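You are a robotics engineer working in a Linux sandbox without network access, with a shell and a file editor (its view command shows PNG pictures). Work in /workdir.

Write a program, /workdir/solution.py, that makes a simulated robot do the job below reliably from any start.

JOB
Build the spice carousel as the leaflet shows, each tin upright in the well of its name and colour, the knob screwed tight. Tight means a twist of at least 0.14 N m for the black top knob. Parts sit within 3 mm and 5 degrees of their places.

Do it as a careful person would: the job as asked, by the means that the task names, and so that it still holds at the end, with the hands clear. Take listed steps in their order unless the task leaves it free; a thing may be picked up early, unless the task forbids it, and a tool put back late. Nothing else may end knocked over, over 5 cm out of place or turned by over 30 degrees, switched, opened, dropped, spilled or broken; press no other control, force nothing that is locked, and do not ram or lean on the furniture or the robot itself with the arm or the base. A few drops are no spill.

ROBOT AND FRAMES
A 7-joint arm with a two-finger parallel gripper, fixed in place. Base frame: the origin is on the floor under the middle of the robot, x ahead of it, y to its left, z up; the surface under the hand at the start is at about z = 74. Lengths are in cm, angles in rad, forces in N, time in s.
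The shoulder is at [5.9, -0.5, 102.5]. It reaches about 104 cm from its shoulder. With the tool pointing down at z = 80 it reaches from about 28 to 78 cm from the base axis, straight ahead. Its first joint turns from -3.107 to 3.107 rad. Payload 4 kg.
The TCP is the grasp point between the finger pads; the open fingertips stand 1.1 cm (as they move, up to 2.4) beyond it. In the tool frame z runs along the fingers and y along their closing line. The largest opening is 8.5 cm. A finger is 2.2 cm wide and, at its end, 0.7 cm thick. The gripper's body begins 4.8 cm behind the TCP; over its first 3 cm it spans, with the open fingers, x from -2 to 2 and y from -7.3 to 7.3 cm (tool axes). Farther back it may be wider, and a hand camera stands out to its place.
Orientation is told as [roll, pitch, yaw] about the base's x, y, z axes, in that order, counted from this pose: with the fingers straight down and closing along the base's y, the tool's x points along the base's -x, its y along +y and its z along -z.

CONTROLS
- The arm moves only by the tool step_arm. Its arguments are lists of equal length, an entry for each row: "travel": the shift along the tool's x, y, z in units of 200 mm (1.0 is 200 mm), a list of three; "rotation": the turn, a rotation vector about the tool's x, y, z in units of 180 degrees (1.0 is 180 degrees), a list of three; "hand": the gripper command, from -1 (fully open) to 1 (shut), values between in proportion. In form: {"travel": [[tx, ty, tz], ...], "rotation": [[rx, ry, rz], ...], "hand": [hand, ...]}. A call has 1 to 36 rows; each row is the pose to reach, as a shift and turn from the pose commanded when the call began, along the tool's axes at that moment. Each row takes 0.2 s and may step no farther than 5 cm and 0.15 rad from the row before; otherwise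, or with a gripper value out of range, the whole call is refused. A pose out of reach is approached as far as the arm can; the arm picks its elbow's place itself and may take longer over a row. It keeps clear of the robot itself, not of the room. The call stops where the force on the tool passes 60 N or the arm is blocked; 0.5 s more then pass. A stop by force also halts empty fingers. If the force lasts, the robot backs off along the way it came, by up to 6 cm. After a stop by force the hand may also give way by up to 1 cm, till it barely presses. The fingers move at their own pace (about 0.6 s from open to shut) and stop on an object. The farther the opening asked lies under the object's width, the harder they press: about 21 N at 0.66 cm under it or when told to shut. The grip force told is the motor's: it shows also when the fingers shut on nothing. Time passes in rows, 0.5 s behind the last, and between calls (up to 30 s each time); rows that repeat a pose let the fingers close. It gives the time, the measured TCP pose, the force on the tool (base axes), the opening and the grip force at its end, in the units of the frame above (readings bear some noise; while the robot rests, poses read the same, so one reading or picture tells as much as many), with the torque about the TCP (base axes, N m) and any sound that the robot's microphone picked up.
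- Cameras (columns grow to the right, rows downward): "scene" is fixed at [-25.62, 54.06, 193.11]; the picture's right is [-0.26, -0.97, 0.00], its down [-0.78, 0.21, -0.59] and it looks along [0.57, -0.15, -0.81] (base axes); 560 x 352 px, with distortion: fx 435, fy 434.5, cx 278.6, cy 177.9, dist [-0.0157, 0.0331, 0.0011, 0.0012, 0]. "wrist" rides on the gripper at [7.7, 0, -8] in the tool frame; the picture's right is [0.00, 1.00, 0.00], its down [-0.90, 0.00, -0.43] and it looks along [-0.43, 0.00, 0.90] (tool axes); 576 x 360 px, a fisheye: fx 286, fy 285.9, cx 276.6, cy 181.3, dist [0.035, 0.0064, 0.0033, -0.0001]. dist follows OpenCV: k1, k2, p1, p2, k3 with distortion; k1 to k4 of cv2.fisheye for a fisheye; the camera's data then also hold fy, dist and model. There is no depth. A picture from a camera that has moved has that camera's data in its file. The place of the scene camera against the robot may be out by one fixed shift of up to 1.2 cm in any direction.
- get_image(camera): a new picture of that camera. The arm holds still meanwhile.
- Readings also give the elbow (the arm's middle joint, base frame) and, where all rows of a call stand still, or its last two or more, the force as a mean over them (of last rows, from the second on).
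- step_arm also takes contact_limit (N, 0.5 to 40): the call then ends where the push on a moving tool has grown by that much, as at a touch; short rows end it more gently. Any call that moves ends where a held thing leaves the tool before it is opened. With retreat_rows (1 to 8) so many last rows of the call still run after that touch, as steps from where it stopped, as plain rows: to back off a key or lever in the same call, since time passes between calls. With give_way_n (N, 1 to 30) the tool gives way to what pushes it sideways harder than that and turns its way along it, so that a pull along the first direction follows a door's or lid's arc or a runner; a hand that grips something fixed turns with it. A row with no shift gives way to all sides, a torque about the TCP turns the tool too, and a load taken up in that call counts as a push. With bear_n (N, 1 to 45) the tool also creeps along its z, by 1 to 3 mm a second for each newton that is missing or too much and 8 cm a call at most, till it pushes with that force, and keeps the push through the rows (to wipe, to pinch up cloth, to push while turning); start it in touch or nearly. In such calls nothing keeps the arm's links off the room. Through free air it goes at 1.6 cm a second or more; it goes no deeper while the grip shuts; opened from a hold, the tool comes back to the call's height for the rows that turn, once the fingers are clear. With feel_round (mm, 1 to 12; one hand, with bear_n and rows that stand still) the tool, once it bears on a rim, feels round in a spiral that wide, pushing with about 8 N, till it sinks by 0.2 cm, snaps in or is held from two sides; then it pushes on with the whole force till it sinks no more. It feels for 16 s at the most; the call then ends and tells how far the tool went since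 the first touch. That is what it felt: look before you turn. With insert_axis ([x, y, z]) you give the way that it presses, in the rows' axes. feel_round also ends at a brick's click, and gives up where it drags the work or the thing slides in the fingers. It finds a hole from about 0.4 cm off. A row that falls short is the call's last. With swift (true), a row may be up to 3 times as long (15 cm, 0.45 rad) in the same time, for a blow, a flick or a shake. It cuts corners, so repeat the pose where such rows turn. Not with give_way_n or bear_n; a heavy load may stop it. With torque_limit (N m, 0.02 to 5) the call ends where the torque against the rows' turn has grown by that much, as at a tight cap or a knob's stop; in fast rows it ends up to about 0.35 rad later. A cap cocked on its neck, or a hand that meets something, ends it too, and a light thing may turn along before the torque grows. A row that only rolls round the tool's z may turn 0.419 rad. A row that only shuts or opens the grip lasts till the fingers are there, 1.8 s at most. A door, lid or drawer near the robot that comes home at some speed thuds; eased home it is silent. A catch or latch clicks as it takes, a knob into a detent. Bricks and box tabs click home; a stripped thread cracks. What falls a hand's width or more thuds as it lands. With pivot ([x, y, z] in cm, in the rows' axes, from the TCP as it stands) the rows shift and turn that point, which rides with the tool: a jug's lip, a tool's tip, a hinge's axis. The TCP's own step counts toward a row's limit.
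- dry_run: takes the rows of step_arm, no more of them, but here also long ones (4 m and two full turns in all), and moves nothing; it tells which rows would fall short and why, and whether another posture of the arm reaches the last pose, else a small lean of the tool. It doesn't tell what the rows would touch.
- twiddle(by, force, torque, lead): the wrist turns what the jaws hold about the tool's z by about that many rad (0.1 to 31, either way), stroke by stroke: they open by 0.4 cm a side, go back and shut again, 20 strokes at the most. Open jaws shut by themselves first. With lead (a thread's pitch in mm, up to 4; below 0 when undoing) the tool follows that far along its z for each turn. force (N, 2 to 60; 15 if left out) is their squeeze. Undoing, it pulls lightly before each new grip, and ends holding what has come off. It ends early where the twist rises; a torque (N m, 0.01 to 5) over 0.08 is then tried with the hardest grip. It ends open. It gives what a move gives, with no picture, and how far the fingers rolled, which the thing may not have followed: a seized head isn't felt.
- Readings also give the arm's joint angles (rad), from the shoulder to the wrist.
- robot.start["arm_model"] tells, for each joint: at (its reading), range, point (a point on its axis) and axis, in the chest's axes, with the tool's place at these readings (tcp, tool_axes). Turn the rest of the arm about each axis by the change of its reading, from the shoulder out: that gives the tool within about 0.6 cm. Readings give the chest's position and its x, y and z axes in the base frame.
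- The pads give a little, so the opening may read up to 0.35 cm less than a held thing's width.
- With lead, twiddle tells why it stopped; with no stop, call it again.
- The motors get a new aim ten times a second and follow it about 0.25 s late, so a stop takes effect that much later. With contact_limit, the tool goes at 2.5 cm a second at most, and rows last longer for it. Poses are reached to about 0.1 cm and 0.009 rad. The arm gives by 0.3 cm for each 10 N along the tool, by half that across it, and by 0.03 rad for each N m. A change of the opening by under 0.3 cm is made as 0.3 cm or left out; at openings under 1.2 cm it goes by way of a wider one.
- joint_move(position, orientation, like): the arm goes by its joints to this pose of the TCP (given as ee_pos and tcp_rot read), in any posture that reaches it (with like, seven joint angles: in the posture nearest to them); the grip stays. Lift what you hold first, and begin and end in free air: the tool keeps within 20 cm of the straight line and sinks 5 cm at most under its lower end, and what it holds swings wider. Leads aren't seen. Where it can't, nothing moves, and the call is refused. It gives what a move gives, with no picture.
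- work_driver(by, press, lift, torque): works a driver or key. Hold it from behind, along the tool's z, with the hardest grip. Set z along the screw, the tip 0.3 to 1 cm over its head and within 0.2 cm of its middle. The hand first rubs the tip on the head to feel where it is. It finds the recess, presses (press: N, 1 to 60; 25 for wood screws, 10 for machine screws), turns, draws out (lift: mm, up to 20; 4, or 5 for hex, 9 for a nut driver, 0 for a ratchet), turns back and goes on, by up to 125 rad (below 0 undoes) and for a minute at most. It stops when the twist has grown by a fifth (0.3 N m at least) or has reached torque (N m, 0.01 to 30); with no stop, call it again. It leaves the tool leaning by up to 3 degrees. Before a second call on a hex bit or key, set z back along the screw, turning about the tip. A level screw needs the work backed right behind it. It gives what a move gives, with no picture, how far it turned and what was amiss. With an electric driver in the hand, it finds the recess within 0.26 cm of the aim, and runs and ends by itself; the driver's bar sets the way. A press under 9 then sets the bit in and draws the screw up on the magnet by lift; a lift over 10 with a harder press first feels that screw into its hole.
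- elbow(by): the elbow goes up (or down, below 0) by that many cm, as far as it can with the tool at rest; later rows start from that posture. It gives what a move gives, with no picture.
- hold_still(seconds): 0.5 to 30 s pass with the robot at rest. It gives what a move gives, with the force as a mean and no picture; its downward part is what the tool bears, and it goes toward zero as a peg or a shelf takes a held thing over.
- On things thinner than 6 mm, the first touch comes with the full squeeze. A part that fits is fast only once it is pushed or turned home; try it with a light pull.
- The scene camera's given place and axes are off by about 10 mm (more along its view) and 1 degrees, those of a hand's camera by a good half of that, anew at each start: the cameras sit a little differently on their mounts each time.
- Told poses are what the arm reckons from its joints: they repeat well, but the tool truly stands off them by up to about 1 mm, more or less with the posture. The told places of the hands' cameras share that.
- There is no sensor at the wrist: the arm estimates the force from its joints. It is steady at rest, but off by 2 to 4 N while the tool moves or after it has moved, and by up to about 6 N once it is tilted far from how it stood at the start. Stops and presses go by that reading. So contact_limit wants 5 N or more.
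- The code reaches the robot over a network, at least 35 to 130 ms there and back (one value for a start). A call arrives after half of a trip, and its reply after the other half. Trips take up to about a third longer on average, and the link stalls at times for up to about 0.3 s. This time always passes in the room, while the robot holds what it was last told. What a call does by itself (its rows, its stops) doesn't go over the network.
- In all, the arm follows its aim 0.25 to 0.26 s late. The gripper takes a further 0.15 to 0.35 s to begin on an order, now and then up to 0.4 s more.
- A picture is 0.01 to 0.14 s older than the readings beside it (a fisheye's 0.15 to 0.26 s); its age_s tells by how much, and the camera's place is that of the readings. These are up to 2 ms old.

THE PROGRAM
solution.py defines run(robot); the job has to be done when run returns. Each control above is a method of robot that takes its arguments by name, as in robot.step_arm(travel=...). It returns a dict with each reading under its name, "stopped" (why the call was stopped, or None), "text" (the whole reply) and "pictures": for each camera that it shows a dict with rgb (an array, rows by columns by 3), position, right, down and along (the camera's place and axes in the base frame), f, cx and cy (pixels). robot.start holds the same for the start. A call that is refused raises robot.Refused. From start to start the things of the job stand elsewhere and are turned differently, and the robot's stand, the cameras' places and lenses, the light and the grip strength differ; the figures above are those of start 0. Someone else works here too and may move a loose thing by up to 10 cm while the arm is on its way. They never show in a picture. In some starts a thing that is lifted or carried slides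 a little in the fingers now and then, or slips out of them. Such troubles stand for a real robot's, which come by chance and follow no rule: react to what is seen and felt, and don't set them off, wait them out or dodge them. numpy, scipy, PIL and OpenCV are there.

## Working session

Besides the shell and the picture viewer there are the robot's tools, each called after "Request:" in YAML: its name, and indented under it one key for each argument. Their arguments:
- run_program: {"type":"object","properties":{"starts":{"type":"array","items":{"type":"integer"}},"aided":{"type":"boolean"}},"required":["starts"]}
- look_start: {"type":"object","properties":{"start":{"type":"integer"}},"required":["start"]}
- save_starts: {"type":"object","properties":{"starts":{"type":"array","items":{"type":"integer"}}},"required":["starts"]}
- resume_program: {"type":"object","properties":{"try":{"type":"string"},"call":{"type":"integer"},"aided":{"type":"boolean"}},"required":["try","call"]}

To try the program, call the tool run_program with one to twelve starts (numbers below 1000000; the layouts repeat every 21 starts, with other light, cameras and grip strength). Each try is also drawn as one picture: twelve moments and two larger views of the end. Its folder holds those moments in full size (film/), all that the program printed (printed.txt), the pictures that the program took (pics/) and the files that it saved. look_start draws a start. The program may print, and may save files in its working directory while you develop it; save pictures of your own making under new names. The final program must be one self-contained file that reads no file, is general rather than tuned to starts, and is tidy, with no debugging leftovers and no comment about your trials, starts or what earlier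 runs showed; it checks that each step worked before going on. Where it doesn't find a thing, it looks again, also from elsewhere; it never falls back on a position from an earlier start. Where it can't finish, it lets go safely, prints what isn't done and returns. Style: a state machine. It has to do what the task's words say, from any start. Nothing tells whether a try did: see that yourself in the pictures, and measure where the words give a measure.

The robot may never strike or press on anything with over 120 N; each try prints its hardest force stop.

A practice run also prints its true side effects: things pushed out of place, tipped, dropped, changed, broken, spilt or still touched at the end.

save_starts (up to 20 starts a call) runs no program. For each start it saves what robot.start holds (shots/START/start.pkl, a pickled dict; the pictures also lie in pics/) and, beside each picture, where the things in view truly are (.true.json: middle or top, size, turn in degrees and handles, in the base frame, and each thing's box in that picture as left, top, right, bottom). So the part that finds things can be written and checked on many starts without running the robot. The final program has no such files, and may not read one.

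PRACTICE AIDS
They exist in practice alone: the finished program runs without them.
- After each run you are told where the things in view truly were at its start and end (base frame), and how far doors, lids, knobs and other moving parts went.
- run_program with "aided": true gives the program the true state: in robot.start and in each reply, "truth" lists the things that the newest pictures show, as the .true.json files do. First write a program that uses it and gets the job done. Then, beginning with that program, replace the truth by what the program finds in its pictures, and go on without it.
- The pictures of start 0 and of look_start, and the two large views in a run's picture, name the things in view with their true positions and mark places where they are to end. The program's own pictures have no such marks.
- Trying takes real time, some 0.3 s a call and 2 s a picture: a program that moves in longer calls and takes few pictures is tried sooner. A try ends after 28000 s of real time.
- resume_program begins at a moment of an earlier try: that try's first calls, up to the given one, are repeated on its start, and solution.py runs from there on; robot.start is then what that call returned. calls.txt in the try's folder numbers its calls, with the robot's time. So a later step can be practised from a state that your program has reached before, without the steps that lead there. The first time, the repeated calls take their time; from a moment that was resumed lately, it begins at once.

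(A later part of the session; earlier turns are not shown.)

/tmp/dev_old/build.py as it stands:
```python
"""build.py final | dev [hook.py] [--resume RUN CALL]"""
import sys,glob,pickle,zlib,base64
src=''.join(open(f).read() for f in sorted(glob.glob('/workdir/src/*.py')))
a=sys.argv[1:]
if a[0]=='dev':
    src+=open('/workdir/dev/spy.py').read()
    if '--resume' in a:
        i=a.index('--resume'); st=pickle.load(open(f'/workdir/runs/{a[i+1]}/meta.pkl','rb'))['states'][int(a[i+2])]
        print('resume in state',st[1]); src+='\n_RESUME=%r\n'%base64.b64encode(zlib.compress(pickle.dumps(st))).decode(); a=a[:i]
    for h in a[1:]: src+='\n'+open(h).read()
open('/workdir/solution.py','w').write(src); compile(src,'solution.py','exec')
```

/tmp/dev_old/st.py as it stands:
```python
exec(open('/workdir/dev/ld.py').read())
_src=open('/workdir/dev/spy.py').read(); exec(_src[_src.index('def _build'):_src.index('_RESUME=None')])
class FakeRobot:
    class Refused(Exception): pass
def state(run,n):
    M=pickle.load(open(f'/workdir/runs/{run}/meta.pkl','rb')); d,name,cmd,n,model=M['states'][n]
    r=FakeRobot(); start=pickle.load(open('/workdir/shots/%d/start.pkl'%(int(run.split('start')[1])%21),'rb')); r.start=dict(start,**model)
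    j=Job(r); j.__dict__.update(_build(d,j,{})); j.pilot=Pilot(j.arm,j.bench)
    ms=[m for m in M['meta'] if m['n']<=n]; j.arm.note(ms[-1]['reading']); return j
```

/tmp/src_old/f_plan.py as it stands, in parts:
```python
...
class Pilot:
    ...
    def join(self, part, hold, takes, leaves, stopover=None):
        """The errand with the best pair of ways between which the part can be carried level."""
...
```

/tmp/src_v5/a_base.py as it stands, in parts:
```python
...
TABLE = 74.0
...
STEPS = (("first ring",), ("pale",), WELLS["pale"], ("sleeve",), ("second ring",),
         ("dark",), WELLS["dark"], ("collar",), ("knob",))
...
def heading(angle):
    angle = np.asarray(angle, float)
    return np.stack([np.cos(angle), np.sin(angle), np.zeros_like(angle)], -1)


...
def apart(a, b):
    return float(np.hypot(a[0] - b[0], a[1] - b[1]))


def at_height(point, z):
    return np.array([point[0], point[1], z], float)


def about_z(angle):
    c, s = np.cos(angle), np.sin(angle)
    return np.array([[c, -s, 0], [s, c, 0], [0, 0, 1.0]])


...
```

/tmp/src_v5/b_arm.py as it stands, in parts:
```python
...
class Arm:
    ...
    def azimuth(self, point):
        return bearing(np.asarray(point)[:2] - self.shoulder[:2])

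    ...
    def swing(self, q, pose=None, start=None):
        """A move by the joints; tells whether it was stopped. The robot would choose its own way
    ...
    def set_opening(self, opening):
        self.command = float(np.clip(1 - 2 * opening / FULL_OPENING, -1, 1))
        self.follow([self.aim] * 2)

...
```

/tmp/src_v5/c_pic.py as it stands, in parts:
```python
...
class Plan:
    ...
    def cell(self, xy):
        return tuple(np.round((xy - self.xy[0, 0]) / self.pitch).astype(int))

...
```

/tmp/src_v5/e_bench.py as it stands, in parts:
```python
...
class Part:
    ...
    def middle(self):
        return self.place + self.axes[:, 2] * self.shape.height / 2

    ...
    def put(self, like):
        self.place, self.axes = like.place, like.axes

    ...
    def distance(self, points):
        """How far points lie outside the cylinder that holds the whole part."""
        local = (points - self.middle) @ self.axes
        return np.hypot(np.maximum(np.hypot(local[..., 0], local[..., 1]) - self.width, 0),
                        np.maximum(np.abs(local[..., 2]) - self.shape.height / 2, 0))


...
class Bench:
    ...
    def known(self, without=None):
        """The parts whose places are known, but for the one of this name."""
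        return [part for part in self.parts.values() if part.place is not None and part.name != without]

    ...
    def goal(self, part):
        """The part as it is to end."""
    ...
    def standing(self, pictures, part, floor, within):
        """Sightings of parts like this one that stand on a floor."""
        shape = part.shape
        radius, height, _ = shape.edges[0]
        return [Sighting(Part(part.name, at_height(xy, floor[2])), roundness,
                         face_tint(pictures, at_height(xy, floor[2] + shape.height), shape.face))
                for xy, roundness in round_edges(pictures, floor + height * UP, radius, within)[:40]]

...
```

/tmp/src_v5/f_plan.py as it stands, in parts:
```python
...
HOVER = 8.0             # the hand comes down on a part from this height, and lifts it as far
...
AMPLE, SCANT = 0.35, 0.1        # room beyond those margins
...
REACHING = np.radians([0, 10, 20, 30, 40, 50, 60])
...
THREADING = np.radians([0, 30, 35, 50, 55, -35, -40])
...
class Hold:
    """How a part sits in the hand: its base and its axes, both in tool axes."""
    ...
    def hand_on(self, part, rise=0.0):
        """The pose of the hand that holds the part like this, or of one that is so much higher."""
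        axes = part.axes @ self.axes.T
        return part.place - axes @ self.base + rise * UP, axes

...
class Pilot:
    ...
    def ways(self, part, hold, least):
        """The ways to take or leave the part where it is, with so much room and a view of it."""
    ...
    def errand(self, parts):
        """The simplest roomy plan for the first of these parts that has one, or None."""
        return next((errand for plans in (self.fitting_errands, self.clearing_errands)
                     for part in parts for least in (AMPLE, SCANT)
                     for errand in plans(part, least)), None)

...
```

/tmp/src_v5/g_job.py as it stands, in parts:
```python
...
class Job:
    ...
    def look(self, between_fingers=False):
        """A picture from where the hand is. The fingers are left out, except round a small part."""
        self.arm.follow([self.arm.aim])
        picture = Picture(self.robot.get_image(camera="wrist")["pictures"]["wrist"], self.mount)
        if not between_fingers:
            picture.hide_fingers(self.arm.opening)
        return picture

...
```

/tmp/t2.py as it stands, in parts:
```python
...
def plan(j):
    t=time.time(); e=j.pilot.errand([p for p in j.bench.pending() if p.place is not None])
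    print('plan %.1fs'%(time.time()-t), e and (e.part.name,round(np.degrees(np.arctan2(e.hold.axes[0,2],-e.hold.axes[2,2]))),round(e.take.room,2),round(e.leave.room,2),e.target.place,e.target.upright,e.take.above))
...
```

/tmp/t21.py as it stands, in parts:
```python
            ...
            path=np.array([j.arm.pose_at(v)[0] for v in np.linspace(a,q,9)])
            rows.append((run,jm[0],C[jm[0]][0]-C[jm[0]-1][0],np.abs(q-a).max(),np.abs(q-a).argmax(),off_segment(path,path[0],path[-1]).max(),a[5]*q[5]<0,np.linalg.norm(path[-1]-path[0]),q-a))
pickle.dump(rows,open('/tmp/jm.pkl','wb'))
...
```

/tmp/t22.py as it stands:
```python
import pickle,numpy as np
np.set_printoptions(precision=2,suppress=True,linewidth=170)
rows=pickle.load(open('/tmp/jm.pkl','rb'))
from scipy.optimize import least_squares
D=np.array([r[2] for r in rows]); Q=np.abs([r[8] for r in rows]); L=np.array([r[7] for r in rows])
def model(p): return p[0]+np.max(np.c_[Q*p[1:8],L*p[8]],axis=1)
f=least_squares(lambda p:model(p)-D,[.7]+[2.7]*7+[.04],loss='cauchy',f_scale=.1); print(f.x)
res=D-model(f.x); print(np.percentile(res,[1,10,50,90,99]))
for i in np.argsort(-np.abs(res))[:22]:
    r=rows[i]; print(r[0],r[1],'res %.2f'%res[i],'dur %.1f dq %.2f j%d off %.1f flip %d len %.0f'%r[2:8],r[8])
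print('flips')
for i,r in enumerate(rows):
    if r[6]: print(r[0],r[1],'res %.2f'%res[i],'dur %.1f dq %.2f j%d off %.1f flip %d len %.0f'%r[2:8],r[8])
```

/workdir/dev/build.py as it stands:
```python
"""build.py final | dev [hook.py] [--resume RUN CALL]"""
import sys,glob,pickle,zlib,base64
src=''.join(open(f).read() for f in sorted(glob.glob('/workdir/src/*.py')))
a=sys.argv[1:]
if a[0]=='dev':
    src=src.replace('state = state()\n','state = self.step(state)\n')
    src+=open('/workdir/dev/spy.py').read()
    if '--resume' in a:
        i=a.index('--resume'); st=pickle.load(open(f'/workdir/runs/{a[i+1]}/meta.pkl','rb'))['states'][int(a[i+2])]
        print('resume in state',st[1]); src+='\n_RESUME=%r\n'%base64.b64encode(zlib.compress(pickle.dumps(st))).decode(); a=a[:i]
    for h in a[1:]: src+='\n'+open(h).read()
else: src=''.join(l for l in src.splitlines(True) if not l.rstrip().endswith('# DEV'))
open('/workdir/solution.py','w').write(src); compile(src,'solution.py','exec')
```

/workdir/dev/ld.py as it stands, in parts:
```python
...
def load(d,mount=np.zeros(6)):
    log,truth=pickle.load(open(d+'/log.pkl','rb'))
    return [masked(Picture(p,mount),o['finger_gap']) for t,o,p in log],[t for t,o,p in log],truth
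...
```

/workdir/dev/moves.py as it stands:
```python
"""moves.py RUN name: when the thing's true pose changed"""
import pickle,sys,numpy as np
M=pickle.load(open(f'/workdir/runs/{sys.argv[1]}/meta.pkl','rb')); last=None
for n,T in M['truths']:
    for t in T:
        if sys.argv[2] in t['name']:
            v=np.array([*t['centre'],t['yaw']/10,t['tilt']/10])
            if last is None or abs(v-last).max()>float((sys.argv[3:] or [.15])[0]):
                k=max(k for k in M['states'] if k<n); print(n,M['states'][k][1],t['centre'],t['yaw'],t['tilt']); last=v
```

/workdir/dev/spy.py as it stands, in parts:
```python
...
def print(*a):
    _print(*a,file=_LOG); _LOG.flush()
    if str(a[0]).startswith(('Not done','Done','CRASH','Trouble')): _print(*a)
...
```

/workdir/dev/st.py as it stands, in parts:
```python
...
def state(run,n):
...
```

```bash
cd /workdir && cat > dev/h_probe.py <<'E'
def _HOOK(j,state):
    arm=j.arm
    q=j.errand.take.above; pose=j.errand.hold.hand_on(j.errand.part,HOVER)
    arm.set_opening(5.4)
    arm.swing(q,pose)
    T=[t for t in j.robot.truths[-1][1] if 'foot' in t['name']]
    _print(arm.reading['text'][:900])
    j.look()
    _print([(t['name'],t['centre'],t['yaw']) for t in j.robot.truths[-1][1] if 'foot' in t['name'] or 'pale' in t['name']])
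    return None
E
python3 dev/build.py dev dev/h_probe.py --resume 031_start301 89; python3 dev/moves.py 031_start301 pale
```

```text
resume in state reach
1 find_foot [39.2, 37.5, 75.8] -124.0 0
77 grasp [39.3, 37.4, 83.8] -124.0 0
78 carry [39.4, 37.3, 98.8] -124.0 0
79 carry [53.5, 22.1, 98.4] -151.0 0
82 aim [53.4, 22.2, 97.9] -151.0 0
83 thread [53.5, 22.2, 95.3] -151.0 1
84 thread [53.4, 22.3, 87.2] -151.0 1
85 thread [53.4, 22.3, 79.3] -151.0 0
91 reach [55.8, 5.2, 79.3] -114.0 0
96 grasp [55.7, 5.2, 79.4] -113.0 2
98 recover [55.8, 5.3, 79.3] -114.0 0
```

Request:
resume_program:
  try: "031_start301"
  call: 89
  aided: true

```text
start 301: the program ran to its end; ended at 198 s after 5 calls; force stops 0; side effects: none; picture: runs/032_start301/film.png
truly, at the start (base frame, cm): carousel foot middle [53.4, 22.3, 84.3], turned -45.0 degrees; chilli tin middle [43.3, -0.1, 76.7], turned 110.0 degrees; turmeric tin middle [29.8, 18.8, 76.7], turned -144.0 degrees; fennel tin middle [68.7, -16.7, 76.7], turned 152.0 degrees; nutmeg tin middle [11.9, 46.8, 76.7], turned -171.0 degrees; mace tin middle [24.8, 24.2, 76.7], turned 22.0 degrees; caraway tin middle [50.9, -4.3, 76.7], turned -154.0 degrees; pale wooden turntable middle [39.2, 37.5, 75.8], turned -124.0 degrees; white bearing ring middle [18.5, 27.9, 74.5], turned -122.0 degrees; sumac tin middle [19.8, 42.6, 76.7], turned -133.0 degrees; ginger tin middle [80.4, -11.0, 76.7], turned 121.0 degrees; cardamom tin middle [38.9, 58.4, 76.7], turned 37.0 degrees; garlic tin middle [75.6, -26.4, 76.7], turned -159.0 degrees; nigella tin middle [57.1, -1.3, 76.7], turned 146.0 degrees; mustard tin middle [19.7, 53.4, 76.7], turned -75.0 degrees; dark wooden turntable middle [71.3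, 9.3, 75.8], turned 115.0 degrees
truly, at the end (base frame, cm): carousel foot middle [53.4, 22.3, 84.3], turned -45.0 degrees; chilli tin middle [43.3, -0.1, 76.7], turned 110.0 degrees; turmeric tin middle [29.8, 18.8, 76.7], turned -144.0 degrees; fennel tin middle [68.7, -16.7, 76.7], turned 152.0 degrees; nutmeg tin middle [11.9, 46.8, 76.7], turned -171.0 degrees; mace tin middle [24.8, 24.2, 76.7], turned 22.0 degrees; caraway tin middle [50.9, -4.3, 76.7], turned -154.0 degrees; pale wooden turntable middle [53.4, 22.3, 79.3], turned -151.0 degrees; white bearing ring middle [18.5, 27.9, 74.5], turned -122.0 degrees; sumac tin middle [19.8, 42.6, 76.7], turned -133.0 degrees; ginger tin middle [80.4, -11.0, 76.7], turned 121.0 degrees; cardamom tin middle [38.9, 58.4, 76.7], turned 37.0 degrees; garlic tin middle [75.6, -26.4, 76.7], turned -159.0 degrees; nigella tin middle [57.1, -1.3, 76.7], turned 146.0 degrees; mustard tin middle [19.7, 53.4, 76.7], turned -75.0 degrees; dark wooden turntable middle [71.3, 9.3, 75.8], turned 115.0 degrees
clock: 197.3
ee_pos: [50.77, -4.44, 87.69]
tcp_rot: [-0.002, 0.002, 3.011]
force: [-1.6, -3.2, -2.2]
moment: [0.42, -0.17, 0.12]
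finger_gap: 5.43
finger_force: 0.2
joint angles: [-0.087, 0.522, 0.021, 1.752, -0.016, 0.867, -0.014]
elbow: [26.8, -2.4, 138.99]
chest position: [-0.01, -0.0, 102.47]
chest axes: [[1.0, 0.0, 0.0], [0.0, 1.0, 0.0], [0.0, 0.0, 1.0]]
[('carousel foot', [53.4, 22.3, 84.3], -45.0), ('pale wooden turntable', [53.4, 22.3, 79.3], -151.0)]
Done in 6 s, 93 calls, fitted 2
```

```bash
cd /workdir && ls runs/032_start301 runs/032_start301/film; cat runs/032_start301/calls.txt | tail; cat > solution.py <<'E'
def run(robot):
    print(robot.start["text"][:1200])
    print([(t['name'],t['centre'],t['yaw']) for t in robot.start.get("truth",[]) if 'foot' in t['name']])
    robot.hold_still(seconds=0.5)
E
```

```text
runs/032_start301:
calls.txt
film
film.png
log.txt
meta.pkl
pics
printed.txt
solution.py

runs/032_start301/film:
00_0s.png
01_17s.png
02_40s.png
03_53s.png
04_65s.png
05_92s.png
06_104s.png
07_118s.png
08_137s.png
09_153s.png
10_179s.png
11_198s.png
85 182.8 s step_arm
86 184.2 s step_arm
87 187.6 s step_arm
88 188.4 s step_arm
89 188.5 s get_image
90 189.6 s hold_still
91 190.9 s step_arm
92 197.3 s joint_move
93 198.1 s step_arm
94 198.2 s get_image
```

Request:
resume_program:
  try: "031_start301"
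  call: 91
  aided: true

```text
start 301: the program ran to its end; ended at 198 s after 1 calls; force stops 0; side effects: none; picture: runs/033_start301/film.png
truly, at the start (base frame, cm): carousel foot middle [53.4, 22.3, 84.3], turned -45.0 degrees; chilli tin middle [43.3, -0.1, 76.7], turned 110.0 degrees; turmeric tin middle [29.8, 18.8, 76.7], turned -144.0 degrees; fennel tin middle [68.7, -16.7, 76.7], turned 152.0 degrees; nutmeg tin middle [11.9, 46.8, 76.7], turned -171.0 degrees; mace tin middle [24.8, 24.2, 76.7], turned 22.0 degrees; caraway tin middle [50.9, -4.3, 76.7], turned -154.0 degrees; pale wooden turntable middle [39.2, 37.5, 75.8], turned -124.0 degrees; white bearing ring middle [18.5, 27.9, 74.5], turned -122.0 degrees; sumac tin middle [19.8, 42.6, 76.7], turned -133.0 degrees; ginger tin middle [80.4, -11.0, 76.7], turned 121.0 degrees; cardamom tin middle [38.9, 58.4, 76.7], turned 37.0 degrees; garlic tin middle [75.6, -26.4, 76.7], turned -159.0 degrees; nigella tin middle [57.1, -1.3, 76.7], turned 146.0 degrees; mustard tin middle [19.7, 53.4, 76.7], turned -75.0 degrees; dark wooden turntable middle [71.3, 9.3, 75.8], turned 115.0 degrees
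truly, at the end (base frame, cm): carousel foot middle [53.4, 22.3, 84.3], turned -45.0 degrees; chilli tin middle [43.3, -0.1, 76.7], turned 110.0 degrees; turmeric tin middle [29.8, 18.8, 76.7], turned -144.0 degrees; fennel tin middle [68.7, -16.7, 76.7], turned 152.0 degrees; nutmeg tin middle [11.9, 46.8, 76.7], turned -171.0 degrees; mace tin middle [24.8, 24.2, 76.7], turned 22.0 degrees; caraway tin middle [50.9, -4.3, 76.7], turned -154.0 degrees; pale wooden turntable middle [53.4, 22.3, 79.3], turned -151.0 degrees; white bearing ring middle [18.5, 27.9, 74.5], turned -122.0 degrees; sumac tin middle [19.8, 42.6, 76.7], turned -133.0 degrees; ginger tin middle [80.4, -11.0, 76.7], turned 121.0 degrees; cardamom tin middle [38.9, 58.4, 76.7], turned 37.0 degrees; garlic tin middle [75.6, -26.4, 76.7], turned -159.0 degrees; nigella tin middle [57.1, -1.3, 76.7], turned 146.0 degrees; mustard tin middle [19.7, 53.4, 76.7], turned -75.0 degrees; dark wooden turntable middle [71.3, 9.3, 75.8], turned 115.0 degrees
clock: 196.9
ee_pos: [50.8, -4.48, 87.66]
tcp_rot: [-0.002, 0.002, 3.012]
force: [-1.7, -3.3, -1.6]
moment: [0.26, -0.27, 0.13]
finger_gap: 5.43
finger_force: 0.2
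joint angles: [-0.098, 0.522, 0.007, 1.751, -0.007, 0.867, -0.021]
elbow: [26.79, -2.62, 138.89]
chest position: [-0.01, -0.0, 102.47]
chest axes: [[1.0, 0.0, 0.0], [0.0, 1.0, 0.0], [0.0, 0.0, 1.0]]
[('carousel foot', [53.4, 22.3, 84.3], -45.0)]
```

```bash
cd /workdir && paste <(sed -n 80,93p runs/031_start301/calls.txt) <(sed -n 80,93p runs/033_start301/calls.txt); cat runs/031_start301/printed.txt | head -20; for r in $(ls runs | grep -E '^0(27|28|30|31)_'); do python3 - $r <<'E'
import pickle,sys,numpy as np,os
run=sys.argv[1]
M=pickle.load(open(f'/workdir/runs/{run}/meta.pkl','rb')); last={}
for n,T in M['truths']:
    k=max(k for k in M['states'] if k<n); st=M['states'][k]
    e=st[0]['errand']; name=e[2]['part'][2]['name'] if e else None
    for t in T:
        if 'ring' in t['name']: continue
        v=np.array(t['centre'])
        if t['name'] in last:
            o,m=last[t['name']]
            if np.linalg.norm((v-o)[:2])>2.5 and abs(v[2]-o[2])<1 and (st[1] in('reach','survey','calibrate','find_foot','confirm','inspect') or 'foot' in t['name']): print(run,m,n,st[1],name,'|',t['name'],o,v,round(np.linalg.norm(v-o),1))
        last[t['name']]=v,n
E
done | cut -c1-170
```

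```text
80 161.0 s step_arm	80 161.0 s step_arm
81 161.1 s get_image	81 161.1 s get_image
82 162.9 s step_arm	82 162.9 s step_arm
83 166.0 s step_arm	83 166.0 s step_arm
84 178.6 s step_arm	84 178.6 s step_arm
85 182.8 s step_arm	85 182.8 s step_arm
86 184.2 s step_arm	86 184.2 s step_arm
87 187.6 s step_arm	87 187.6 s step_arm
88 188.4 s step_arm	88 188.4 s step_arm
89 188.5 s get_image	89 188.5 s get_image
90 190.5 s step_arm	90 190.5 s step_arm
91 197.2 s joint_move	91 196.9 s joint_move
92 198.8 s step_arm	92 198.0 s hold_still
93 199.7 s step_arm	
Trouble in grasp: the hand met something on the way down.
Trouble in survey: the carousel is not in sight.
Trouble in survey: the carousel is not in sight.
Trouble in survey: the carousel is not in sight.
Trouble in survey: the carousel is not in sight.
Trouble in survey: the carousel is not in sight.
Trouble in survey: the carousel is not in sight.
Trouble in survey: the carousel is not in sight.
Not done: caraway, mace, nutmeg, fennel, turmeric, chilli, sleeve, second ring, dark, mustard, nigella, garlic, cardamom, ginger, sumac, collar, knob not fitted.
Done in 625 s, 385 calls, fitted 2
027_start105 159 160 reach fennel | fennel tin [69.6 -5.5 76.7] [ 74.4 -14.2  76.7] 9.9
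027_start109 90 91 reach caraway | caraway tin [ 74.6 -16.   76.7] [69.7 -8.6 76.7] 8.9
027_start111 159 160 reach fennel | fennel tin [58.7  0.  76.7] [62.6 -8.8 76.7] 9.6
028_start122 137 138 reach nutmeg | nutmeg tin [20.4 67.  76.7] [28.2 65.2 76.7] 8.0
030_start210 135 136 reach nutmeg | nutmeg tin [23.7 40.5 76.7] [18.  40.3 76.7] 5.7
030_start212 117 118 reach mace | mace tin [29.2 63.2 76.7] [21.1 66.  76.7] 8.6
030_start215 164 165 reach mace | mace tin [35.6 58.9 76.7] [41.1 64.5 76.7] 7.8
030_start216 41 42 reach first ring | carousel foot [50.8 29.  84.3] [54.2 35.2 84.3] 7.1
030_start221 107 108 reach caraway | ginger tin [62.2  0.3 76.7] [66.8 -2.6 76.7] 5.4
031_start228 41 42 reach first ring | carousel foot [68.  23.2 84.3] [72.4 26.5 84.3] 5.5
031_start301 90 91 reach caraway | carousel foot [53.4 22.3 84.3] [55.7  5.2 84.3] 17.3
031_start301 90 91 reach caraway | pale wooden turntable [53.4 22.3 79.3] [55.8  5.2 79.3] 17.3
031_start301 90 91 reach caraway | nigella tin [57.1 -1.3 76.7] [59.2 -6.6 76. ] 5.7
```

```bash
cd /workdir && diff <(head -91 runs/031_start301/calls.txt) <(head -91 runs/033_start301/calls.txt); grep -n -B3 -A3 "#87 joint" runs/030_start217/log.txt runs/027_start112/log.txt | cut -c1-170; sed -n 85,88p runs/030_start217/calls.txt;  sed -n 85,88p runs/027_start112/calls.txt; cat > solution.py <<'E'
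def run(robot):
    print([(t['name'],t['centre'],t['yaw']) for t in robot.start.get("truth",[]) if 'foot' in t['name']])
    robot.hold_still(seconds=0.5)
E
```

```text
91c91
< 91 197.2 s joint_move
---
> 91 196.9 s joint_move
runs/030_start217/log.txt-82-  off [0.1  0.06 0.  ] [0.11 0.04 0.  ]
runs/030_start217/log.txt-83-== choose after #85  211s
runs/030_start217/log.txt-84-== reach after #85 ('caraway', 0, '') 211s
runs/030_start217/log.txt:85:   #87 joint_move  t193 [50.88 -4.3  87.67] F [-1.   2.  -0.6] gap 5.4 
runs/030_start217/log.txt-86-   #90 picture
runs/030_start217/log.txt-87-  sight caraway [-0.   -0.08 -0.  ] 44 49
runs/030_start217/log.txt-88-== grasp after #90 ('caraway', 0, '') 219s
--
runs/027_start112/log.txt-79-  off [-0.02 -0.01  0.  ] [0.05 0.07 0.  ]
runs/027_start112/log.txt-80-== choose after #85  181s
runs/027_start112/log.txt-81-== reach after #85 ('caraway', 0, '') 181s
runs/027_start112/log.txt:82:   #87 joint_move  t171 [50.98 -4.47 87.68] F [0.1 0.7 1.8] gap 5.4 
runs/027_start112/log.txt-83-   #90 picture
runs/027_start112/log.txt-84-  sight caraway [-0.11  0.01 -0.  ] 45 47
runs/027_start112/log.txt-85-== grasp after #90 ('caraway', 0, '') 188s
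85 184.2 s get_image
86 185.8 s step_arm
87 192.6 s joint_move
88 194.2 s step_arm
85 163.6 s get_image
86 165.3 s step_arm
87 171.3 s joint_move
88 172.9 s step_arm
```

Request:
resume_program:
  try: "031_start228"
  call: 42
  aided: true

```text
start 228: the program ran to its end; ended at 97 s after 1 calls; force stops 0; side effects: none; picture: runs/034_start228/film.png
truly, at the start (base frame, cm): carousel foot middle [68.0, 23.2, 84.3], turned -50.0 degrees; chilli tin middle [80.4, -20.1, 76.7], turned -173.0 degrees; turmeric tin middle [37.2, 50.7, 76.7], turned -168.0 degrees; fennel tin middle [59.2, 12.4, 76.7], turned -72.0 degrees; nutmeg tin middle [43.7, 31.0, 76.7], turned -30.0 degrees; mace tin middle [40.6, 41.6, 76.7], turned -160.0 degrees; caraway tin middle [88.2, -23.7, 76.7], turned 51.0 degrees; pale wooden turntable middle [55.9, 38.0, 75.8], turned -46.0 degrees; white bearing ring middle [49.9, 17.6, 74.5], turned -62.0 degrees; sumac tin middle [24.6, 46.7, 76.7], turned -118.0 degrees; ginger tin middle [91.7, -13.2, 76.7], turned 64.0 degrees; cardamom tin middle [31.5, 59.9, 76.7], turned 4.0 degrees; garlic tin middle [60.1, -1.4, 76.7], turned -157.0 degrees; nigella tin middle [74.9, -5.0, 76.7], turned 105.0 degrees; mustard tin middle [47.1, 54.9, 76.7], turned 152.0 degrees; dark wooden turntable middle [87.5, 6.2, 75.8], turned -15.0 degrees
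truly, at the end (base frame, cm): carousel foot middle [72.4, 26.5, 84.3], turned -52.0 degrees; chilli tin middle [80.4, -20.1, 76.7], turned -173.0 degrees; fennel tin middle [59.2, 12.4, 76.7], turned -72.0 degrees; nutmeg tin middle [43.7, 31.0, 76.7], turned -30.0 degrees; mace tin middle [40.6, 41.6, 76.7], turned -160.0 degrees; caraway tin middle [88.2, -23.7, 76.7], turned 51.0 degrees; pale wooden turntable middle [55.9, 38.0, 75.8], turned -46.0 degrees; white bearing ring middle [49.9, 17.6, 74.5], turned -62.0 degrees; sumac tin middle [24.6, 46.7, 76.7], turned -118.0 degrees; ginger tin middle [91.7, -13.2, 76.7], turned 64.0 degrees; cardamom tin middle [31.5, 59.9, 76.7], turned 4.0 degrees; garlic tin middle [60.1, -1.4, 76.7], turned -157.0 degrees; nigella tin middle [74.9, -5.0, 76.7], turned 105.0 degrees; mustard tin middle [47.1, 54.9, 76.7], turned 152.0 degrees; dark wooden turntable middle [87.5, 6.2, 75.8], turned -15.0 degrees; white bearing ring middle [66.2, -7.1, 74.5], turned -91.0 degrees
[('carousel foot', [72.4, 26.5, 84.3], -52.0)]
```

```bash
cd /workdir && diff <(head -42 runs/031_start228/calls.txt) <(head -42 runs/034_start228/calls.txt); echo ---; diff <(head -89 runs/031_start301/calls.txt) <(head -89 runs/032_start301/calls.txt); ls runs | head -60 | tr '\n' ' '; ls dev; grep -l "joint_move" dev/*.py | head
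```

```text
---
003_start0 004_start12 005_start12 006_start12 007_start1 008_start0 008_start1 008_start3 008_start4 008_start7 008_start9 009_start9 010_start9 011_start5 012_start20 013_start1 013_start9 014_start0 014_start3 015_start0 015_start3 016_start0 016_start3 017_start3 017_start4 018_start4 019_start4 020_start4 021_start4 022_start3 022_start4 023_start3 023_start5 024_start3 024_start5 025_start5 026_start3 027_start105 027_start106 027_start107 027_start108 027_start109 027_start110 027_start111 027_start112 027_start113 027_start114 027_start115 027_start116 028_start110 028_start111 028_start117 028_start118 028_start119 028_start120 028_start121 028_start122 028_start123 028_start124 028_start125 arm0.py
base.py
brief.py
build.py
collect.py
exp1.py
exp2.py
h_lay.py
h_probe.py
h_right.py
hand.py
kin.py
ld.py
moves.py
show.py
simplan.py
slides.py
spy.py
st.py
sub.py
vis0.py
dev/arm0.py
dev/exp1.py
```

```bash
cd /workdir && cat > dev/h_probe.py <<'E'
def _HOOK(j,state):
    arm=j.arm
    q=j.errand.take.above; pose=j.errand.hold.hand_on(j.errand.part,HOVER)
    arm.set_opening(5.4)
    a=arm.joints; home=arm.aim
    for k in range(14):
        t=arm.reading['clock']
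        arm.swing(q,pose)
        d=arm.reading['clock']-t; jj=arm.joints
        t=arm.reading['clock']
        for s in (0.75,0.5,0.25): arm.swing(a+(q-a)*s)
        arm.swing(a,home)
        j.look()
        f=[(t['centre'],t['yaw']) for t in j.robot.truths[-1][1] if 'foot' in t['name']]
        _print(round(d,2),jj,f,arm.joints-a)
        if f and abs(f[0][0][1]-22.3)>1: break
    return None
E
python3 dev/build.py dev dev/h_probe.py --resume 031_start301 89
```

```text
resume in state reach
```

Request:
resume_program:
  try: "031_start301"
  call: 89
  aided: true

```text
start 301: the program ran to its end; ended at 409 s after 102 calls; force stops 2, the hardest at 80 N; side effects: none; picture: runs/035_start301/film.png
truly, at the start (base frame, cm): carousel foot middle [53.4, 22.3, 84.3], turned -45.0 degrees; chilli tin middle [43.3, -0.1, 76.7], turned 110.0 degrees; turmeric tin middle [29.8, 18.8, 76.7], turned -144.0 degrees; fennel tin middle [68.7, -16.7, 76.7], turned 152.0 degrees; nutmeg tin middle [11.9, 46.8, 76.7], turned -171.0 degrees; mace tin middle [24.8, 24.2, 76.7], turned 22.0 degrees; caraway tin middle [50.9, -4.3, 76.7], turned -154.0 degrees; pale wooden turntable middle [39.2, 37.5, 75.8], turned -124.0 degrees; white bearing ring middle [18.5, 27.9, 74.5], turned -122.0 degrees; sumac tin middle [19.8, 42.6, 76.7], turned -133.0 degrees; ginger tin middle [80.4, -11.0, 76.7], turned 121.0 degrees; cardamom tin middle [38.9, 58.4, 76.7], turned 37.0 degrees; garlic tin middle [75.6, -26.4, 76.7], turned -159.0 degrees; nigella tin middle [57.1, -1.3, 76.7], turned 146.0 degrees; mustard tin middle [19.7, 53.4, 76.7], turned -75.0 degrees; dark wooden turntable middle [71.3, 9.3, 75.8], turned 115.0 degrees
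truly, at the end (base frame, cm): carousel foot middle [53.4, 22.3, 84.3], turned -45.0 degrees; chilli tin middle [43.3, -0.1, 76.7], turned 110.0 degrees; turmeric tin middle [29.8, 18.8, 76.7], turned -144.0 degrees; fennel tin middle [68.7, -16.7, 76.7], turned 152.0 degrees; nutmeg tin middle [11.9, 46.8, 76.7], turned -171.0 degrees; mace tin middle [24.8, 24.2, 76.7], turned 22.0 degrees; caraway tin middle [50.9, -4.3, 76.7], turned -154.0 degrees; pale wooden turntable middle [53.4, 22.2, 79.3], turned -151.0 degrees; white bearing ring middle [18.5, 27.9, 74.5], turned -122.0 degrees; sumac tin middle [19.8, 42.6, 76.7], turned -133.0 degrees; ginger tin middle [80.4, -11.0, 76.7], turned 121.0 degrees; cardamom tin middle [38.9, 58.4, 76.7], turned 37.0 degrees; garlic tin middle [75.6, -26.4, 76.7], turned -159.0 degrees; nigella tin middle [57.1, -1.3, 76.7], turned 146.0 degrees; mustard tin middle [19.7, 53.4, 76.7], turned -75.0 degrees; dark wooden turntable middle [71.3, 9.3, 75.8], turned 115.0 degrees
5.9 [-0.09  0.52  0.02  1.75 -0.01  0.87 -0.02] [([53.4, 22.3, 84.3], -45.0)] [-0.03  0.   -0.04  0.    0.01 -0.01 -0.  ]
7.0 [-0.1   0.52  0.01  1.75 -0.01  0.87 -0.02] [([53.4, 22.3, 84.3], -45.0)] [-0.03  0.   -0.04 -0.    0.01 -0.01 -0.01]
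6.2 [-0.09  0.52  0.02  1.75 -0.02  0.87 -0.01] [([53.4, 22.3, 84.3], -45.0)] [-0.03  0.   -0.04  0.    0.01 -0.01 -0.01]
6.3 [-0.09  0.52  0.01  1.75 -0.01  0.87 -0.02] [([53.4, 22.3, 84.3], -45.0)] [-0.02  0.   -0.03  0.    0.01 -0.01 -0.01]
7.5 [-0.1   0.52  0.01  1.75 -0.01  0.87 -0.01] [([53.4, 22.3, 84.3], -45.0)] [-0.04  0.   -0.04  0.    0.01 -0.01 -0.01]
6.9 [-0.1   0.52  0.    1.75 -0.01  0.87 -0.02] [([53.4, 22.3, 84.3], -45.0)] [-0.03  0.   -0.03  0.    0.01 -0.01 -0.  ]
6.2 [-0.09  0.52  0.01  1.75 -0.01  0.87 -0.02] [([53.4, 22.3, 84.3], -45.0)] [-0.03  0.   -0.04  0.    0.01 -0.01 -0.  ]
6.3 [-0.1   0.52  0.    1.75 -0.    0.87 -0.02] [([53.4, 22.3, 84.3], -45.0)] [-0.03 -0.   -0.03  0.    0.01  0.    0.  ]
7.0 [-0.1   0.52  0.01  1.75 -0.01  0.87 -0.02] [([53.4, 22.3, 84.3], -45.0)] [-0.04  0.   -0.05 -0.    0.01 -0.02 -0.  ]
6.1 [-0.11  0.52 -0.    1.75 -0.    0.87 -0.02] [([53.4, 22.3, 84.3], -45.0)] [-0.04  0.   -0.05 -0.    0.01 -0.01 -0.01]
2.7 [ 0.7   0.44 -0.01  2.05 -1.6  -0.36  1.45] [([53.4, 22.3, 84.3], -45.0)] [-0.03  0.   -0.04 -0.    0.01 -0.01 -0.  ]
7.0 [-0.09  0.52  0.02  1.75 -0.02  0.87 -0.01] [([53.4, 22.3, 84.3], -45.0)] [-0.05  0.   -0.06  0.    0.01 -0.01 -0.01]
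6.7 [-0.1   0.52  0.01  1.75 -0.01  0.86 -0.02] [([53.4, 22.3, 84.3], -45.0)] [-0.04  0.   -0.05  0.    0.01 -0.01 -0.01]
4.0 [ 0.74  0.36  0.34  2.06 -1.37  0.07  0.27] [([53.4, 22.3, 84.3], -45.0)] [-0.02  0.   -0.02 -0.    0.01 -0.01 -0.  ]
Done in 119 s, 189 calls, fitted 2
```

```bash
cd /workdir && python3 - <<'E'
L=[l.split() for l in open('/workdir/runs/035_start301/calls.txt') if l[0].isdigit()]
t=[float(l[1]) for l in L]
print([ (L[i][3][0],round(t[i]-t[i-1],1)) for i in range(91,len(L))])
E
grep -n "stopped" runs/035_start301/log.txt | cut -c1-330; cat dev/exp1.py | head -60
```

```text
[('j', 5.9), ('j', 2.1), ('j', 2.0), ('j', 2.1), ('j', 2.1), ('s', 0.8), ('g', 0.1), ('j', 6.9), ('j', 2.1), ('j', 2.0), ('j', 2.1), ('j', 2.1), ('s', 0.8), ('g', 0.1), ('j', 6.1), ('j', 2.1), ('j', 2.0), ('j', 2.2), ('j', 2.1), ('s', 0.8), ('g', 0.1), ('j', 6.2), ('j', 2.1), ('j', 2.0), ('j', 2.2), ('j', 2.0), ('s', 0.8), ('g', 0.1), ('j', 7.4), ('j', 2.1), ('j', 2.0), ('j', 2.1), ('j', 2.1), ('s', 0.8), ('g', 0.1), ('j', 3.4), ('j', 3.4), ('j', 2.1), ('j', 2.0), ('j', 2.1), ('j', 2.1), ('s', 0.8), ('g', 0.1), ('j', 6.1), ('j', 2.1), ('j', 2.0), ('j', 2.1), ('j', 2.1), ('s', 0.8), ('g', 0.0), ('j', 6.3), ('j', 2.1), ('j', 2.0), ('j', 2.1), ('j', 2.1), ('s', 0.8), ('g', 0.0), ('j', 7.0), ('j', 2.1), ('j', 2.1), ('j', 2.1), ('j', 2.1), ('s', 0.7), ('g', 0.1), ('j', 6.0), ('j', 2.1), ('j', 2.0), ('j', 2.1), ('j', 2.1), ('s', 0.8), ('g', 0.1), ('j', 2.6), ('j', 4.0), ('j', 2.1), ('j', 2.1), ('j', 2.1), ('s', 1.2), ('g', 0.1), ('j', 6.9), ('j', 2.1), ('j', 2.0), ('j', 2.1), ('j', 2.1), ('s', 0.8), ('g', 0.0), ('j', 6.7), ('j', 2.1), ('j', 2.1), ('j', 2.1), ('j', 2.1), ('s', 0.7), ('g', 0.1), ('j', 3.9), ('j', 3.8), ('j', 2.0), ('j', 2.2), ('j', 2.1), ('s', 0.8), ('g', 0.1)]
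65:   #162 joint_move  t350 [53.99 27.39 92.35] F [-1.6 -2.4  4. ] gap 5.73 stops so far: 1, the hardest at 68 N | stopped: the force on the tool passed its limit at 68 N (the readings are from after the stop); the commanded pose is now the measured one
83:   #183 joint_move  t398 [56.47 24.64 95.64] F [-1.2  5.9 27.6] gap 5.07 stops so far: 2, the hardest at 80 N | stopped: the force on the tool passed its limit at 80 N (the readings are from after the stop); the commanded pose is now the measured one
def run(robot):
    A=Arm(robot); K=Kin(robot.start)
    c=np.array([76,-12.3,74.]); u=unit([.03,-1,0]); n=unit([1,.03,0]); up=unit(n*12+np.array([0,0,26.]))
    A.go(A.p+[0,0,10])
    for k,(s,el,dist,x) in enumerate([(22,28,15,-12),(13.5,32,13.5,-15.5),(13.5,32,14,-8),(6.,50,17,-10)]):
            t=c+u*x+up*s
            a=n*np.cos(np.radians(el))-np.array([0,0,np.sin(np.radians(el))])
            eye=t-a*dist
            p,R=A.look(eye,t)
            R=Rot.from_rotvec(-a*0.55).as_matrix()@R; p=eye-R@CAM
            q=K.ik(p,R); print(p,q)
            if k==0: A.go(p+[-5,0,7],R)
            A.go(p,R,hold=2)
            A.snap('wrist',f'x{x}')
    A.go(A.p+[-5,0,20])
    Z=Rot.from_euler('z',np.pi).as_matrix()
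    seen={}
    first=True
    for x,y,z,lean in [(40,0,104,20),(40,-30,100,20),(40,-20,85,10),(35,20,90,10),(45,-2,100,20)]:
        az=np.arctan2(y,x-6); R=toolR(az,np.radians(lean))@Z; p=np.array([x,y,z])
        if first:
            A.last=robot.joint_move(position=(p).tolist(),orientation=R2rpy(R).tolist(),like=K.ik(p,R).tolist()); A.sync(); first=False
        A.go(np.r_[A.p[:2],102]);A.go(np.r_[p[:2],102],R);A.go(p,R,hold=2); A.snap('wrist','s')
        for t in A.log[-1][1].get('truth',[]): seen[t['name']]=t
    for t in seen.values(): print(t)
    A.save()
```

```bash
cd /workdir && sed -i 's/np.linalg.norm(path\[-1\]-path\[0\]),q-a))/np.linalg.norm(path[-1]-path[0]),q-a,np.linalg.norm(path-np.linspace(path[0],path[-1],9),axis=1).max()))/; s/^for r in rows\[:40\].*$//' /tmp/t21.py && python3 /tmp/t21.py | tail -1; cat >> /tmp/t22.py <<'E'
print('by dev')
for i in np.argsort([-r[9] for r in rows])[:25]:
    r=rows[i]; print(r[0],r[1],'dev %.1f res %.2f'%(r[9],res[i]),'dur %.1f dq %.2f j%d off %.1f flip %d len %.0f'%r[2:8],r[8])
print(np.percentile([r[9] for r in rows],[25,50,75,90]))
E
python3 /tmp/t22.py | sed -n '/by dev/,$p'
```

```text
526
by dev
031_start301 91 dev 19.1 res 0.67 dur 6.7 dq 1.81 j4 off 10.8 flip 1 len 30 [-0.94  0.24 -0.01 -0.32  1.81  1.58 -1.16]
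027_start112 87 dev 19.1 res -0.03 dur 6.0 dq 1.81 j4 off 10.8 flip 1 len 30 [-0.94  0.25 -0.01 -0.32  1.81  1.57 -1.16]
030_start217 87 dev 19.0 res 0.77 dur 6.8 dq 1.81 j4 off 10.7 flip 1 len 30 [-0.94  0.24 -0.01 -0.32  1.81  1.57 -1.16]
027_start116 65 dev 13.9 res -0.05 dur 6.5 dq 1.99 j4 off 11.8 flip 0 len 25 [-0.04 -0.    0.06  0.57  1.99  0.65 -1.06]
028_start117 110 dev 13.6 res -0.01 dur 6.0 dq 1.82 j5 off 8.7 flip 1 len 34 [ 0.77  0.69 -0.1   0.54 -0.96 -1.82  0.19]
031_start301 42 dev 13.2 res 0.03 dur 5.5 dq 1.63 j5 off 11.1 flip 1 len 57 [-1.22  0.57  0.01  0.4   0.71 -1.63 -0.21]
030_start217 42 dev 13.2 res 0.04 dur 5.5 dq 1.63 j5 off 11.0 flip 1 len 57 [-1.23  0.56 -0.01  0.4   0.71 -1.63 -0.22]
030_start211 642 dev 12.3 res 0.01 dur 3.8 dq 1.17 j3 off 12.0 flip 0 len 61 [ 1.    0.87 -0.01 -1.17  0.01  0.31 -0.75]
030_start215 211 dev 12.1 res -0.00 dur 3.8 dq 1.18 j3 off 11.7 flip 0 len 59 [ 0.8   1.15 -0.03 -1.18  0.01  0.2  -0.03]
030_start221 42 dev 11.8 res 0.16 dur 5.3 dq 1.51 j5 off 11.4 flip 1 len 65 [-1.07  0.4  -0.04  0.48  0.3  -1.51 -0.17]
030_start216 42 dev 11.8 res 0.07 dur 5.7 dq 1.68 j6 off 11.3 flip 0 len 63 [-1.18  1.07 -0.01 -1.13 -0.99  0.39  1.68]
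028_start132 42 dev 11.8 res -0.03 dur 5.6 dq 1.68 j6 off 11.3 flip 0 len 63 [-1.18  1.07 -0.01 -1.13 -0.99  0.39  1.68]
027_start106 470 dev 11.7 res 0.20 dur 3.9 dq 1.07 j3 off 11.4 flip 0 len 61 [ 1.01  0.8   0.   -1.07 -0.    0.27 -1.  ]
031_start216 42 dev 11.7 res 0.05 dur 5.7 dq 1.69 j6 off 11.2 flip 0 len 63 [-1.16  1.07  0.01 -1.12 -1.    0.39  1.69]
030_start211 187 dev 11.3 res 0.09 dur 4.2 dq 1.30 j3 off 11.0 flip 0 len 53 [ 0.74  1.23 -0.   -1.3   0.    0.42  1.02]
031_start224 70 dev 11.1 res 0.00 dur 7.7 dq 2.39 j4 off 11.1 flip 0 len 25 [ 1.23  0.32  0.04  0.06 -2.39 -0.06  0.95]
028_start119 66 dev 11.0 res 0.03 dur 7.7 dq 2.38 j4 off 11.0 flip 0 len 25 [ 1.24  0.32  0.05  0.07 -2.38 -0.07  0.95]
027_start111 42 dev 10.9 res 0.10 dur 6.1 dq 1.81 j6 off 10.6 flip 0 len 63 [-1.07  0.94 -0.01 -1.08 -0.59  0.29 -1.81]
031_start222 346 dev 10.6 res -0.05 dur 4.3 dq 1.23 j6 off 9.4 flip 0 len 57 [ 1.01  0.68 -0.12 -0.18  0.65 -0.46 -1.23]
030_start211 286 dev 10.6 res -0.02 dur 4.6 dq 1.33 j6 off 9.2 flip 0 len 52 [ 1.01  0.84 -0.01 -0.33  0.68 -0.43 -1.33]
028_start117 275 dev 10.2 res -0.00 dur 4.3 dq 1.21 j6 off 9.0 flip 0 len 53 [ 0.9   0.78 -0.09 -0.28  0.64 -0.47 -1.21]
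031_start223 213 dev 9.8 res 0.07 dur 3.8 dq 1.13 j3 off 9.5 flip 0 len 53 [-0.84  1.07 -0.08 -1.13 -0.14  0.31  1.01]
030_start217 64 dev 9.8 res 0.00 dur 7.3 dq 2.25 j4 off 9.8 flip 0 len 25 [ 1.16  0.33  0.05  0.05 -2.25 -0.2   0.92]
031_start301 68 dev 9.8 res 0.02 dur 7.3 dq 2.24 j4 off 9.8 flip 0 len 25 [ 1.19  0.33  0.07  0.04 -2.24 -0.2   0.9 ]
030_start211 339 dev 9.6 res 0.15 dur 4.0 dq 1.11 j1 off 9.2 flip 0 len 54 [ 0.94  1.11 -0.14 -1.01  0.47  0.49  1.06]
[2.89 4.2  5.92 7.58]
```

```bash
cd /workdir && cat dev/simplan.py; cat > /tmp/t23.py <<'E'
exec(open('/workdir/dev/st.py').read())
seen={}
for d in sorted(glob.glob('/workdir/runs/0[3][01]_*')+glob.glob('/workdir/runs/028_*')):
    run=os.path.basename(d); L=int(run.split('start')[1])%21
    if L in seen: continue
    M=pickle.load(open(d+'/meta.pkl','rb')); n=min(k for k,s in M['states'].items() if s[1]=='reach')
    j=state(run,n); b=j.bench; seen[L]=(run,n)
    u,v,_=(b.foot-at_height(b.leaflet,TABLE))@about_z(b.leaflet[2])
    print(L,run,n,'dist %.1f leaflet u %.1f v %.1f'%(apart(b.foot,j.arm.shoulder),u,v),'nearest part %.1f'%min(p.distance(at_height(b.foot,p.middle[2])) for p in b.known()),j.arm.shoulder, 'edge %.0f'%b.margins[b.plan.cell(b.foot[:2])])
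pickle.dump(seen,open('/tmp/layouts.pkl','wb'))
print(j.arm.upper_arm,j.arm.forearm,j.arm.hand_length)
E
python3 /tmp/t23.py | grep -v "^  leaflet"
```

```text
exec(open('/workdir/dev/ld.py').read())
class R: start=pickle.load(open('/workdir/shots/0/start.pkl','rb'))
def simulate(B,verbose=True):
    A=Arm(R); Pl=Pilot(A,B); out=[]
    B.spread=Delaunay([p.place[:2] for p in B.known()]); q=Pl.viewpoint(B.foot,40)
    for step in STEPS:
        while True:
            todo=[B.parts[n] for n in step if not B.parts[n].fitted]
            if not todo: break
            t0=time.time(); e=Pl.errand(todo)
            if e is None:
                out.append('NONE:'+','.join(p.name for p in todo))
                for p in todo: p.place=B.goal(p); p.fitted=True
                break
            r=apart(e.part.place,A.shoulder)
            r0=Pl.route(q,e.take.above,2*e.part.shape.radius+PLAY); r1=Pl.route(e.take.above,e.leave.above,2*e.part.shape.radius,(e.part,e.hold)); q=e.leave.above
            out.append('%s(r%d)%s L%d %.1f/%.1f %s,%d'%(e.part.name[:5],r,'' if e.stopover is None else '>F',round(np.degrees(e.hold.lean)),e.take.room,e.leave.room,len(r0) if r0 else 'NOROUTE',len(r1)))
            if e.stopover is not None: e.part.place=e.stopover
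            else: e.part.place=B.goal(e.part); e.part.fitted=True
            e.part.spin+=e.leave.yaw-e.take.yaw
            if time.time()-t0>2.5: out[-1]+=' [%ds]'%(time.time()-t0)
    return out
if __name__=='__main__':
    for d,B in pickle.load(open('/tmp/BB.pkl','rb')).items():
        t=time.time(); print(d,'foot r',round(apart(B.foot,[6,0])),'; '.join(simulate(B)),'%.0fs'%(time.time()-t))
5 028_start110 40 dist 48.0 leaflet u -8.7 v -17.6 nearest part 11.3 [  5.99  -0.01 102.47] edge 18
6 028_start111 40 dist 53.3 leaflet u -14.0 v -16.6 nearest part 10.4 [  6.01  -0.01 102.47] edge 17
12 028_start117 40 dist 48.1 leaflet u -9.3 v -17.5 nearest part 10.5 [  6.     0.   102.48] edge 18
13 028_start118 40 dist 53.3 leaflet u 2.4 v -19.8 nearest part 13.1 [  5.98   0.   102.47] edge 21
14 028_start119 40 dist 50.4 leaflet u -8.0 v -19.0 nearest part 12.0 [  6.01   0.01 102.49] edge 20
15 028_start120 40 dist 61.7 leaflet u -6.3 v -21.3 nearest part 12.1 [  6.    -0.02 102.48] edge 22
16 028_start121 40 dist 63.9 leaflet u -8.9 v -15.3 nearest part 11.7 [  6.01   0.02 102.48] edge 16
17 028_start122 40 dist 59.8 leaflet u -8.3 v -12.7 nearest part 13.0 [  6.01   0.01 102.48] edge 13
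18 028_start123 40 dist 66.3 leaflet u -3.7 v -18.8 nearest part 10.5 [  6.     0.02 102.48] edge 20
19 028_start124 40 dist 59.9 leaflet u 2.6 v -19.2 nearest part 11.8 [  6.    -0.01 102.48] edge 20
20 028_start125 40 dist 55.2 leaflet u -0.6 v -16.0 nearest part 11.2 [  5.99   0.   102.47] edge 17
0 030_start210 40 dist 62.1 leaflet u -0.4 v -20.0 nearest part 11.0 [  6.02   0.01 102.5 ] edge 21
1 030_start211 40 dist 43.5 leaflet u 3.2 v -22.3 nearest part 12.5 [  5.99  -0.01 102.48] edge 23
2 030_start212 40 dist 61.4 leaflet u -8.7 v -14.6 nearest part 11.4 [  5.99   0.   102.49] edge 16
3 030_start213 40 dist 42.2 leaflet u -3.6 v -30.5 nearest part 11.5 [  5.99   0.   102.49] edge 17
4 030_start214 40 dist 61.8 leaflet u -3.6 v -18.5 nearest part 10.6 [  6.     0.01 102.49] edge 19
7 030_start217 40 dist 52.3 leaflet u -1.8 v -18.9 nearest part 11.9 [  6.01   0.02 102.47] edge 20
8 030_start218 40 dist 57.8 leaflet u -5.2 v -12.7 nearest part 10.5 [  6.01   0.01 102.47] edge 14
9 030_start219 40 dist 58.4 leaflet u 9.4 v -12.9 nearest part 11.5 [  5.99  -0.01 102.48] edge 14
10 030_start220 40 dist 59.0 leaflet u 3.6 v -17.3 nearest part 11.3 [  6.    -0.01 102.51] edge 18
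11 030_start221 40 dist 60.5 leaflet u 3.1 v -18.1 nearest part 11.1 [  6.     0.   102.48] edge 19
42.0797457216652 31.447464126698673 30.950064620287954
```

```bash
cd /workdir && cat > /tmp/t24.py <<'E'
exec(open('/workdir/dev/st.py').read())
from multiprocessing import Pool
seen=pickle.load(open('/tmp/layouts.pkl','rb'))
def feas(args):
    L,dist,v=args
    j=state(*seen[L]); b=j.bench; out=[]
    old=b.foot.copy(); az=j.arm.azimuth(b.foot)
    b.foot=at_height(j.arm.shoulder+dist*heading(az),TABLE)
    b.leaflet=np.append((b.foot+v*heading(b.leaflet[2]+np.pi/2))[:2],b.leaflet[2])
    for p in b.parts.values(): p.place=None
    for step in STEPS:
        for name in step:
            p=b.parts[name]; goal=b.goal(p)
            leans={"tin": REACHING[:4], "knob": REACHING[:1]}.get(p.kind, THREADING)
            ok=next((round(np.degrees(a)) for least in (AMPLE,SCANT) for a in leans if j.pilot.ways(goal,Hold.standing(p.shape,a),least)),None)
            out.append('--' if ok is None else '%2d'%ok)
            p.put(goal); p.fitted=True
            if p.kind=='turntable': p.axes=about_z(az+np.pi/3*5)
    return '%d d%d v%d '%args+' '.join(out)
with Pool(os.cpu_count()) as P:
    for r in P.map(feas,[(18,d,19) for d in (32,35,38,41,64,66,67,68,69,70,72)]+[(18,d,v) for d in (50,60,65) for v in (8,10,12)]): print(r)
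E
nproc; time python3 /tmp/t24.py | grep -v "^  leaflet"
```

```text
2
18 d32 v19 55 50  0  0 30  0  0  0 30 30  0  0  0  0  0  0  0  0  0
18 d35 v19 55 50  0  0  0  0  0  0 30 30  0  0  0  0  0  0  0  0  0
18 d38 v19 55 50  0  0  0  0  0  0 30 30  0  0  0  0  0  0  0  0  0
18 d41 v19 55 50  0  0  0  0  0  0 30 30  0  0  0  0  0  0  0  0  0
18 d64 v19 55 50  0  0  0  0  0  0 30 30  0 10  0  0  0 10 20  0  0
18 d66 v19 55 50  0  0  0  0  0 -- 30 30  0 10  0  0  0 10 20  0  0
18 d67 v19 55 50  0  0  0  0  0 -- 30 30 30 10  0  0  0 10 20  0 --
18 d68 v19 55 50 10  0  0  0 10 -- 30 30 30 10  0  0  0 10 30 30 --
18 d69 v19 55 50 10  0  0  0 10 -- 30 30 30 10  0  0  0 10 20 30 --
18 d70 v19 55 50 20  0  0  0 10 -- 30 30 30 20 10  0 10 20 20 30 --
18 d72 v19 55 50 20  0  0  0 20 -- 30 30 30 20 10  0 10 20 20 30 --
18 d50 v8 55 50  0  0  0  0  0  0 30 30  0  0  0  0  0  0  0  0  0
18 d50 v10 55 50  0  0  0  0  0  0 30 30  0  0  0  0  0  0  0  0  0
18 d50 v12 55 50  0  0  0  0  0  0 30 30  0  0  0  0  0  0  0  0  0
18 d60 v8 55 50  0  0  0  0  0  0 30 30  0  0  0  0  0  0  0  0  0
18 d60 v10 55 50  0  0  0  0  0  0 30 30  0  0  0  0  0  0  0  0  0
18 d60 v12 55 50  0  0  0  0  0  0 30 30  0  0  0  0  0  0  0  0  0
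18 d65 v8 55 50  0  0  0  0  0 -- 30 30  0 10  0  0  0 10 20  0  0
18 d65 v10 55 50  0  0  0  0  0 -- 30 30  0 10  0  0  0 10 20  0  0
18 d65 v12 55 50  0  0  0  0  0 -- 30 30  0 10  0  0  0 10 20  0  0
real	0m28.171s
user	0m50.297s
sys	0m0.223s
```

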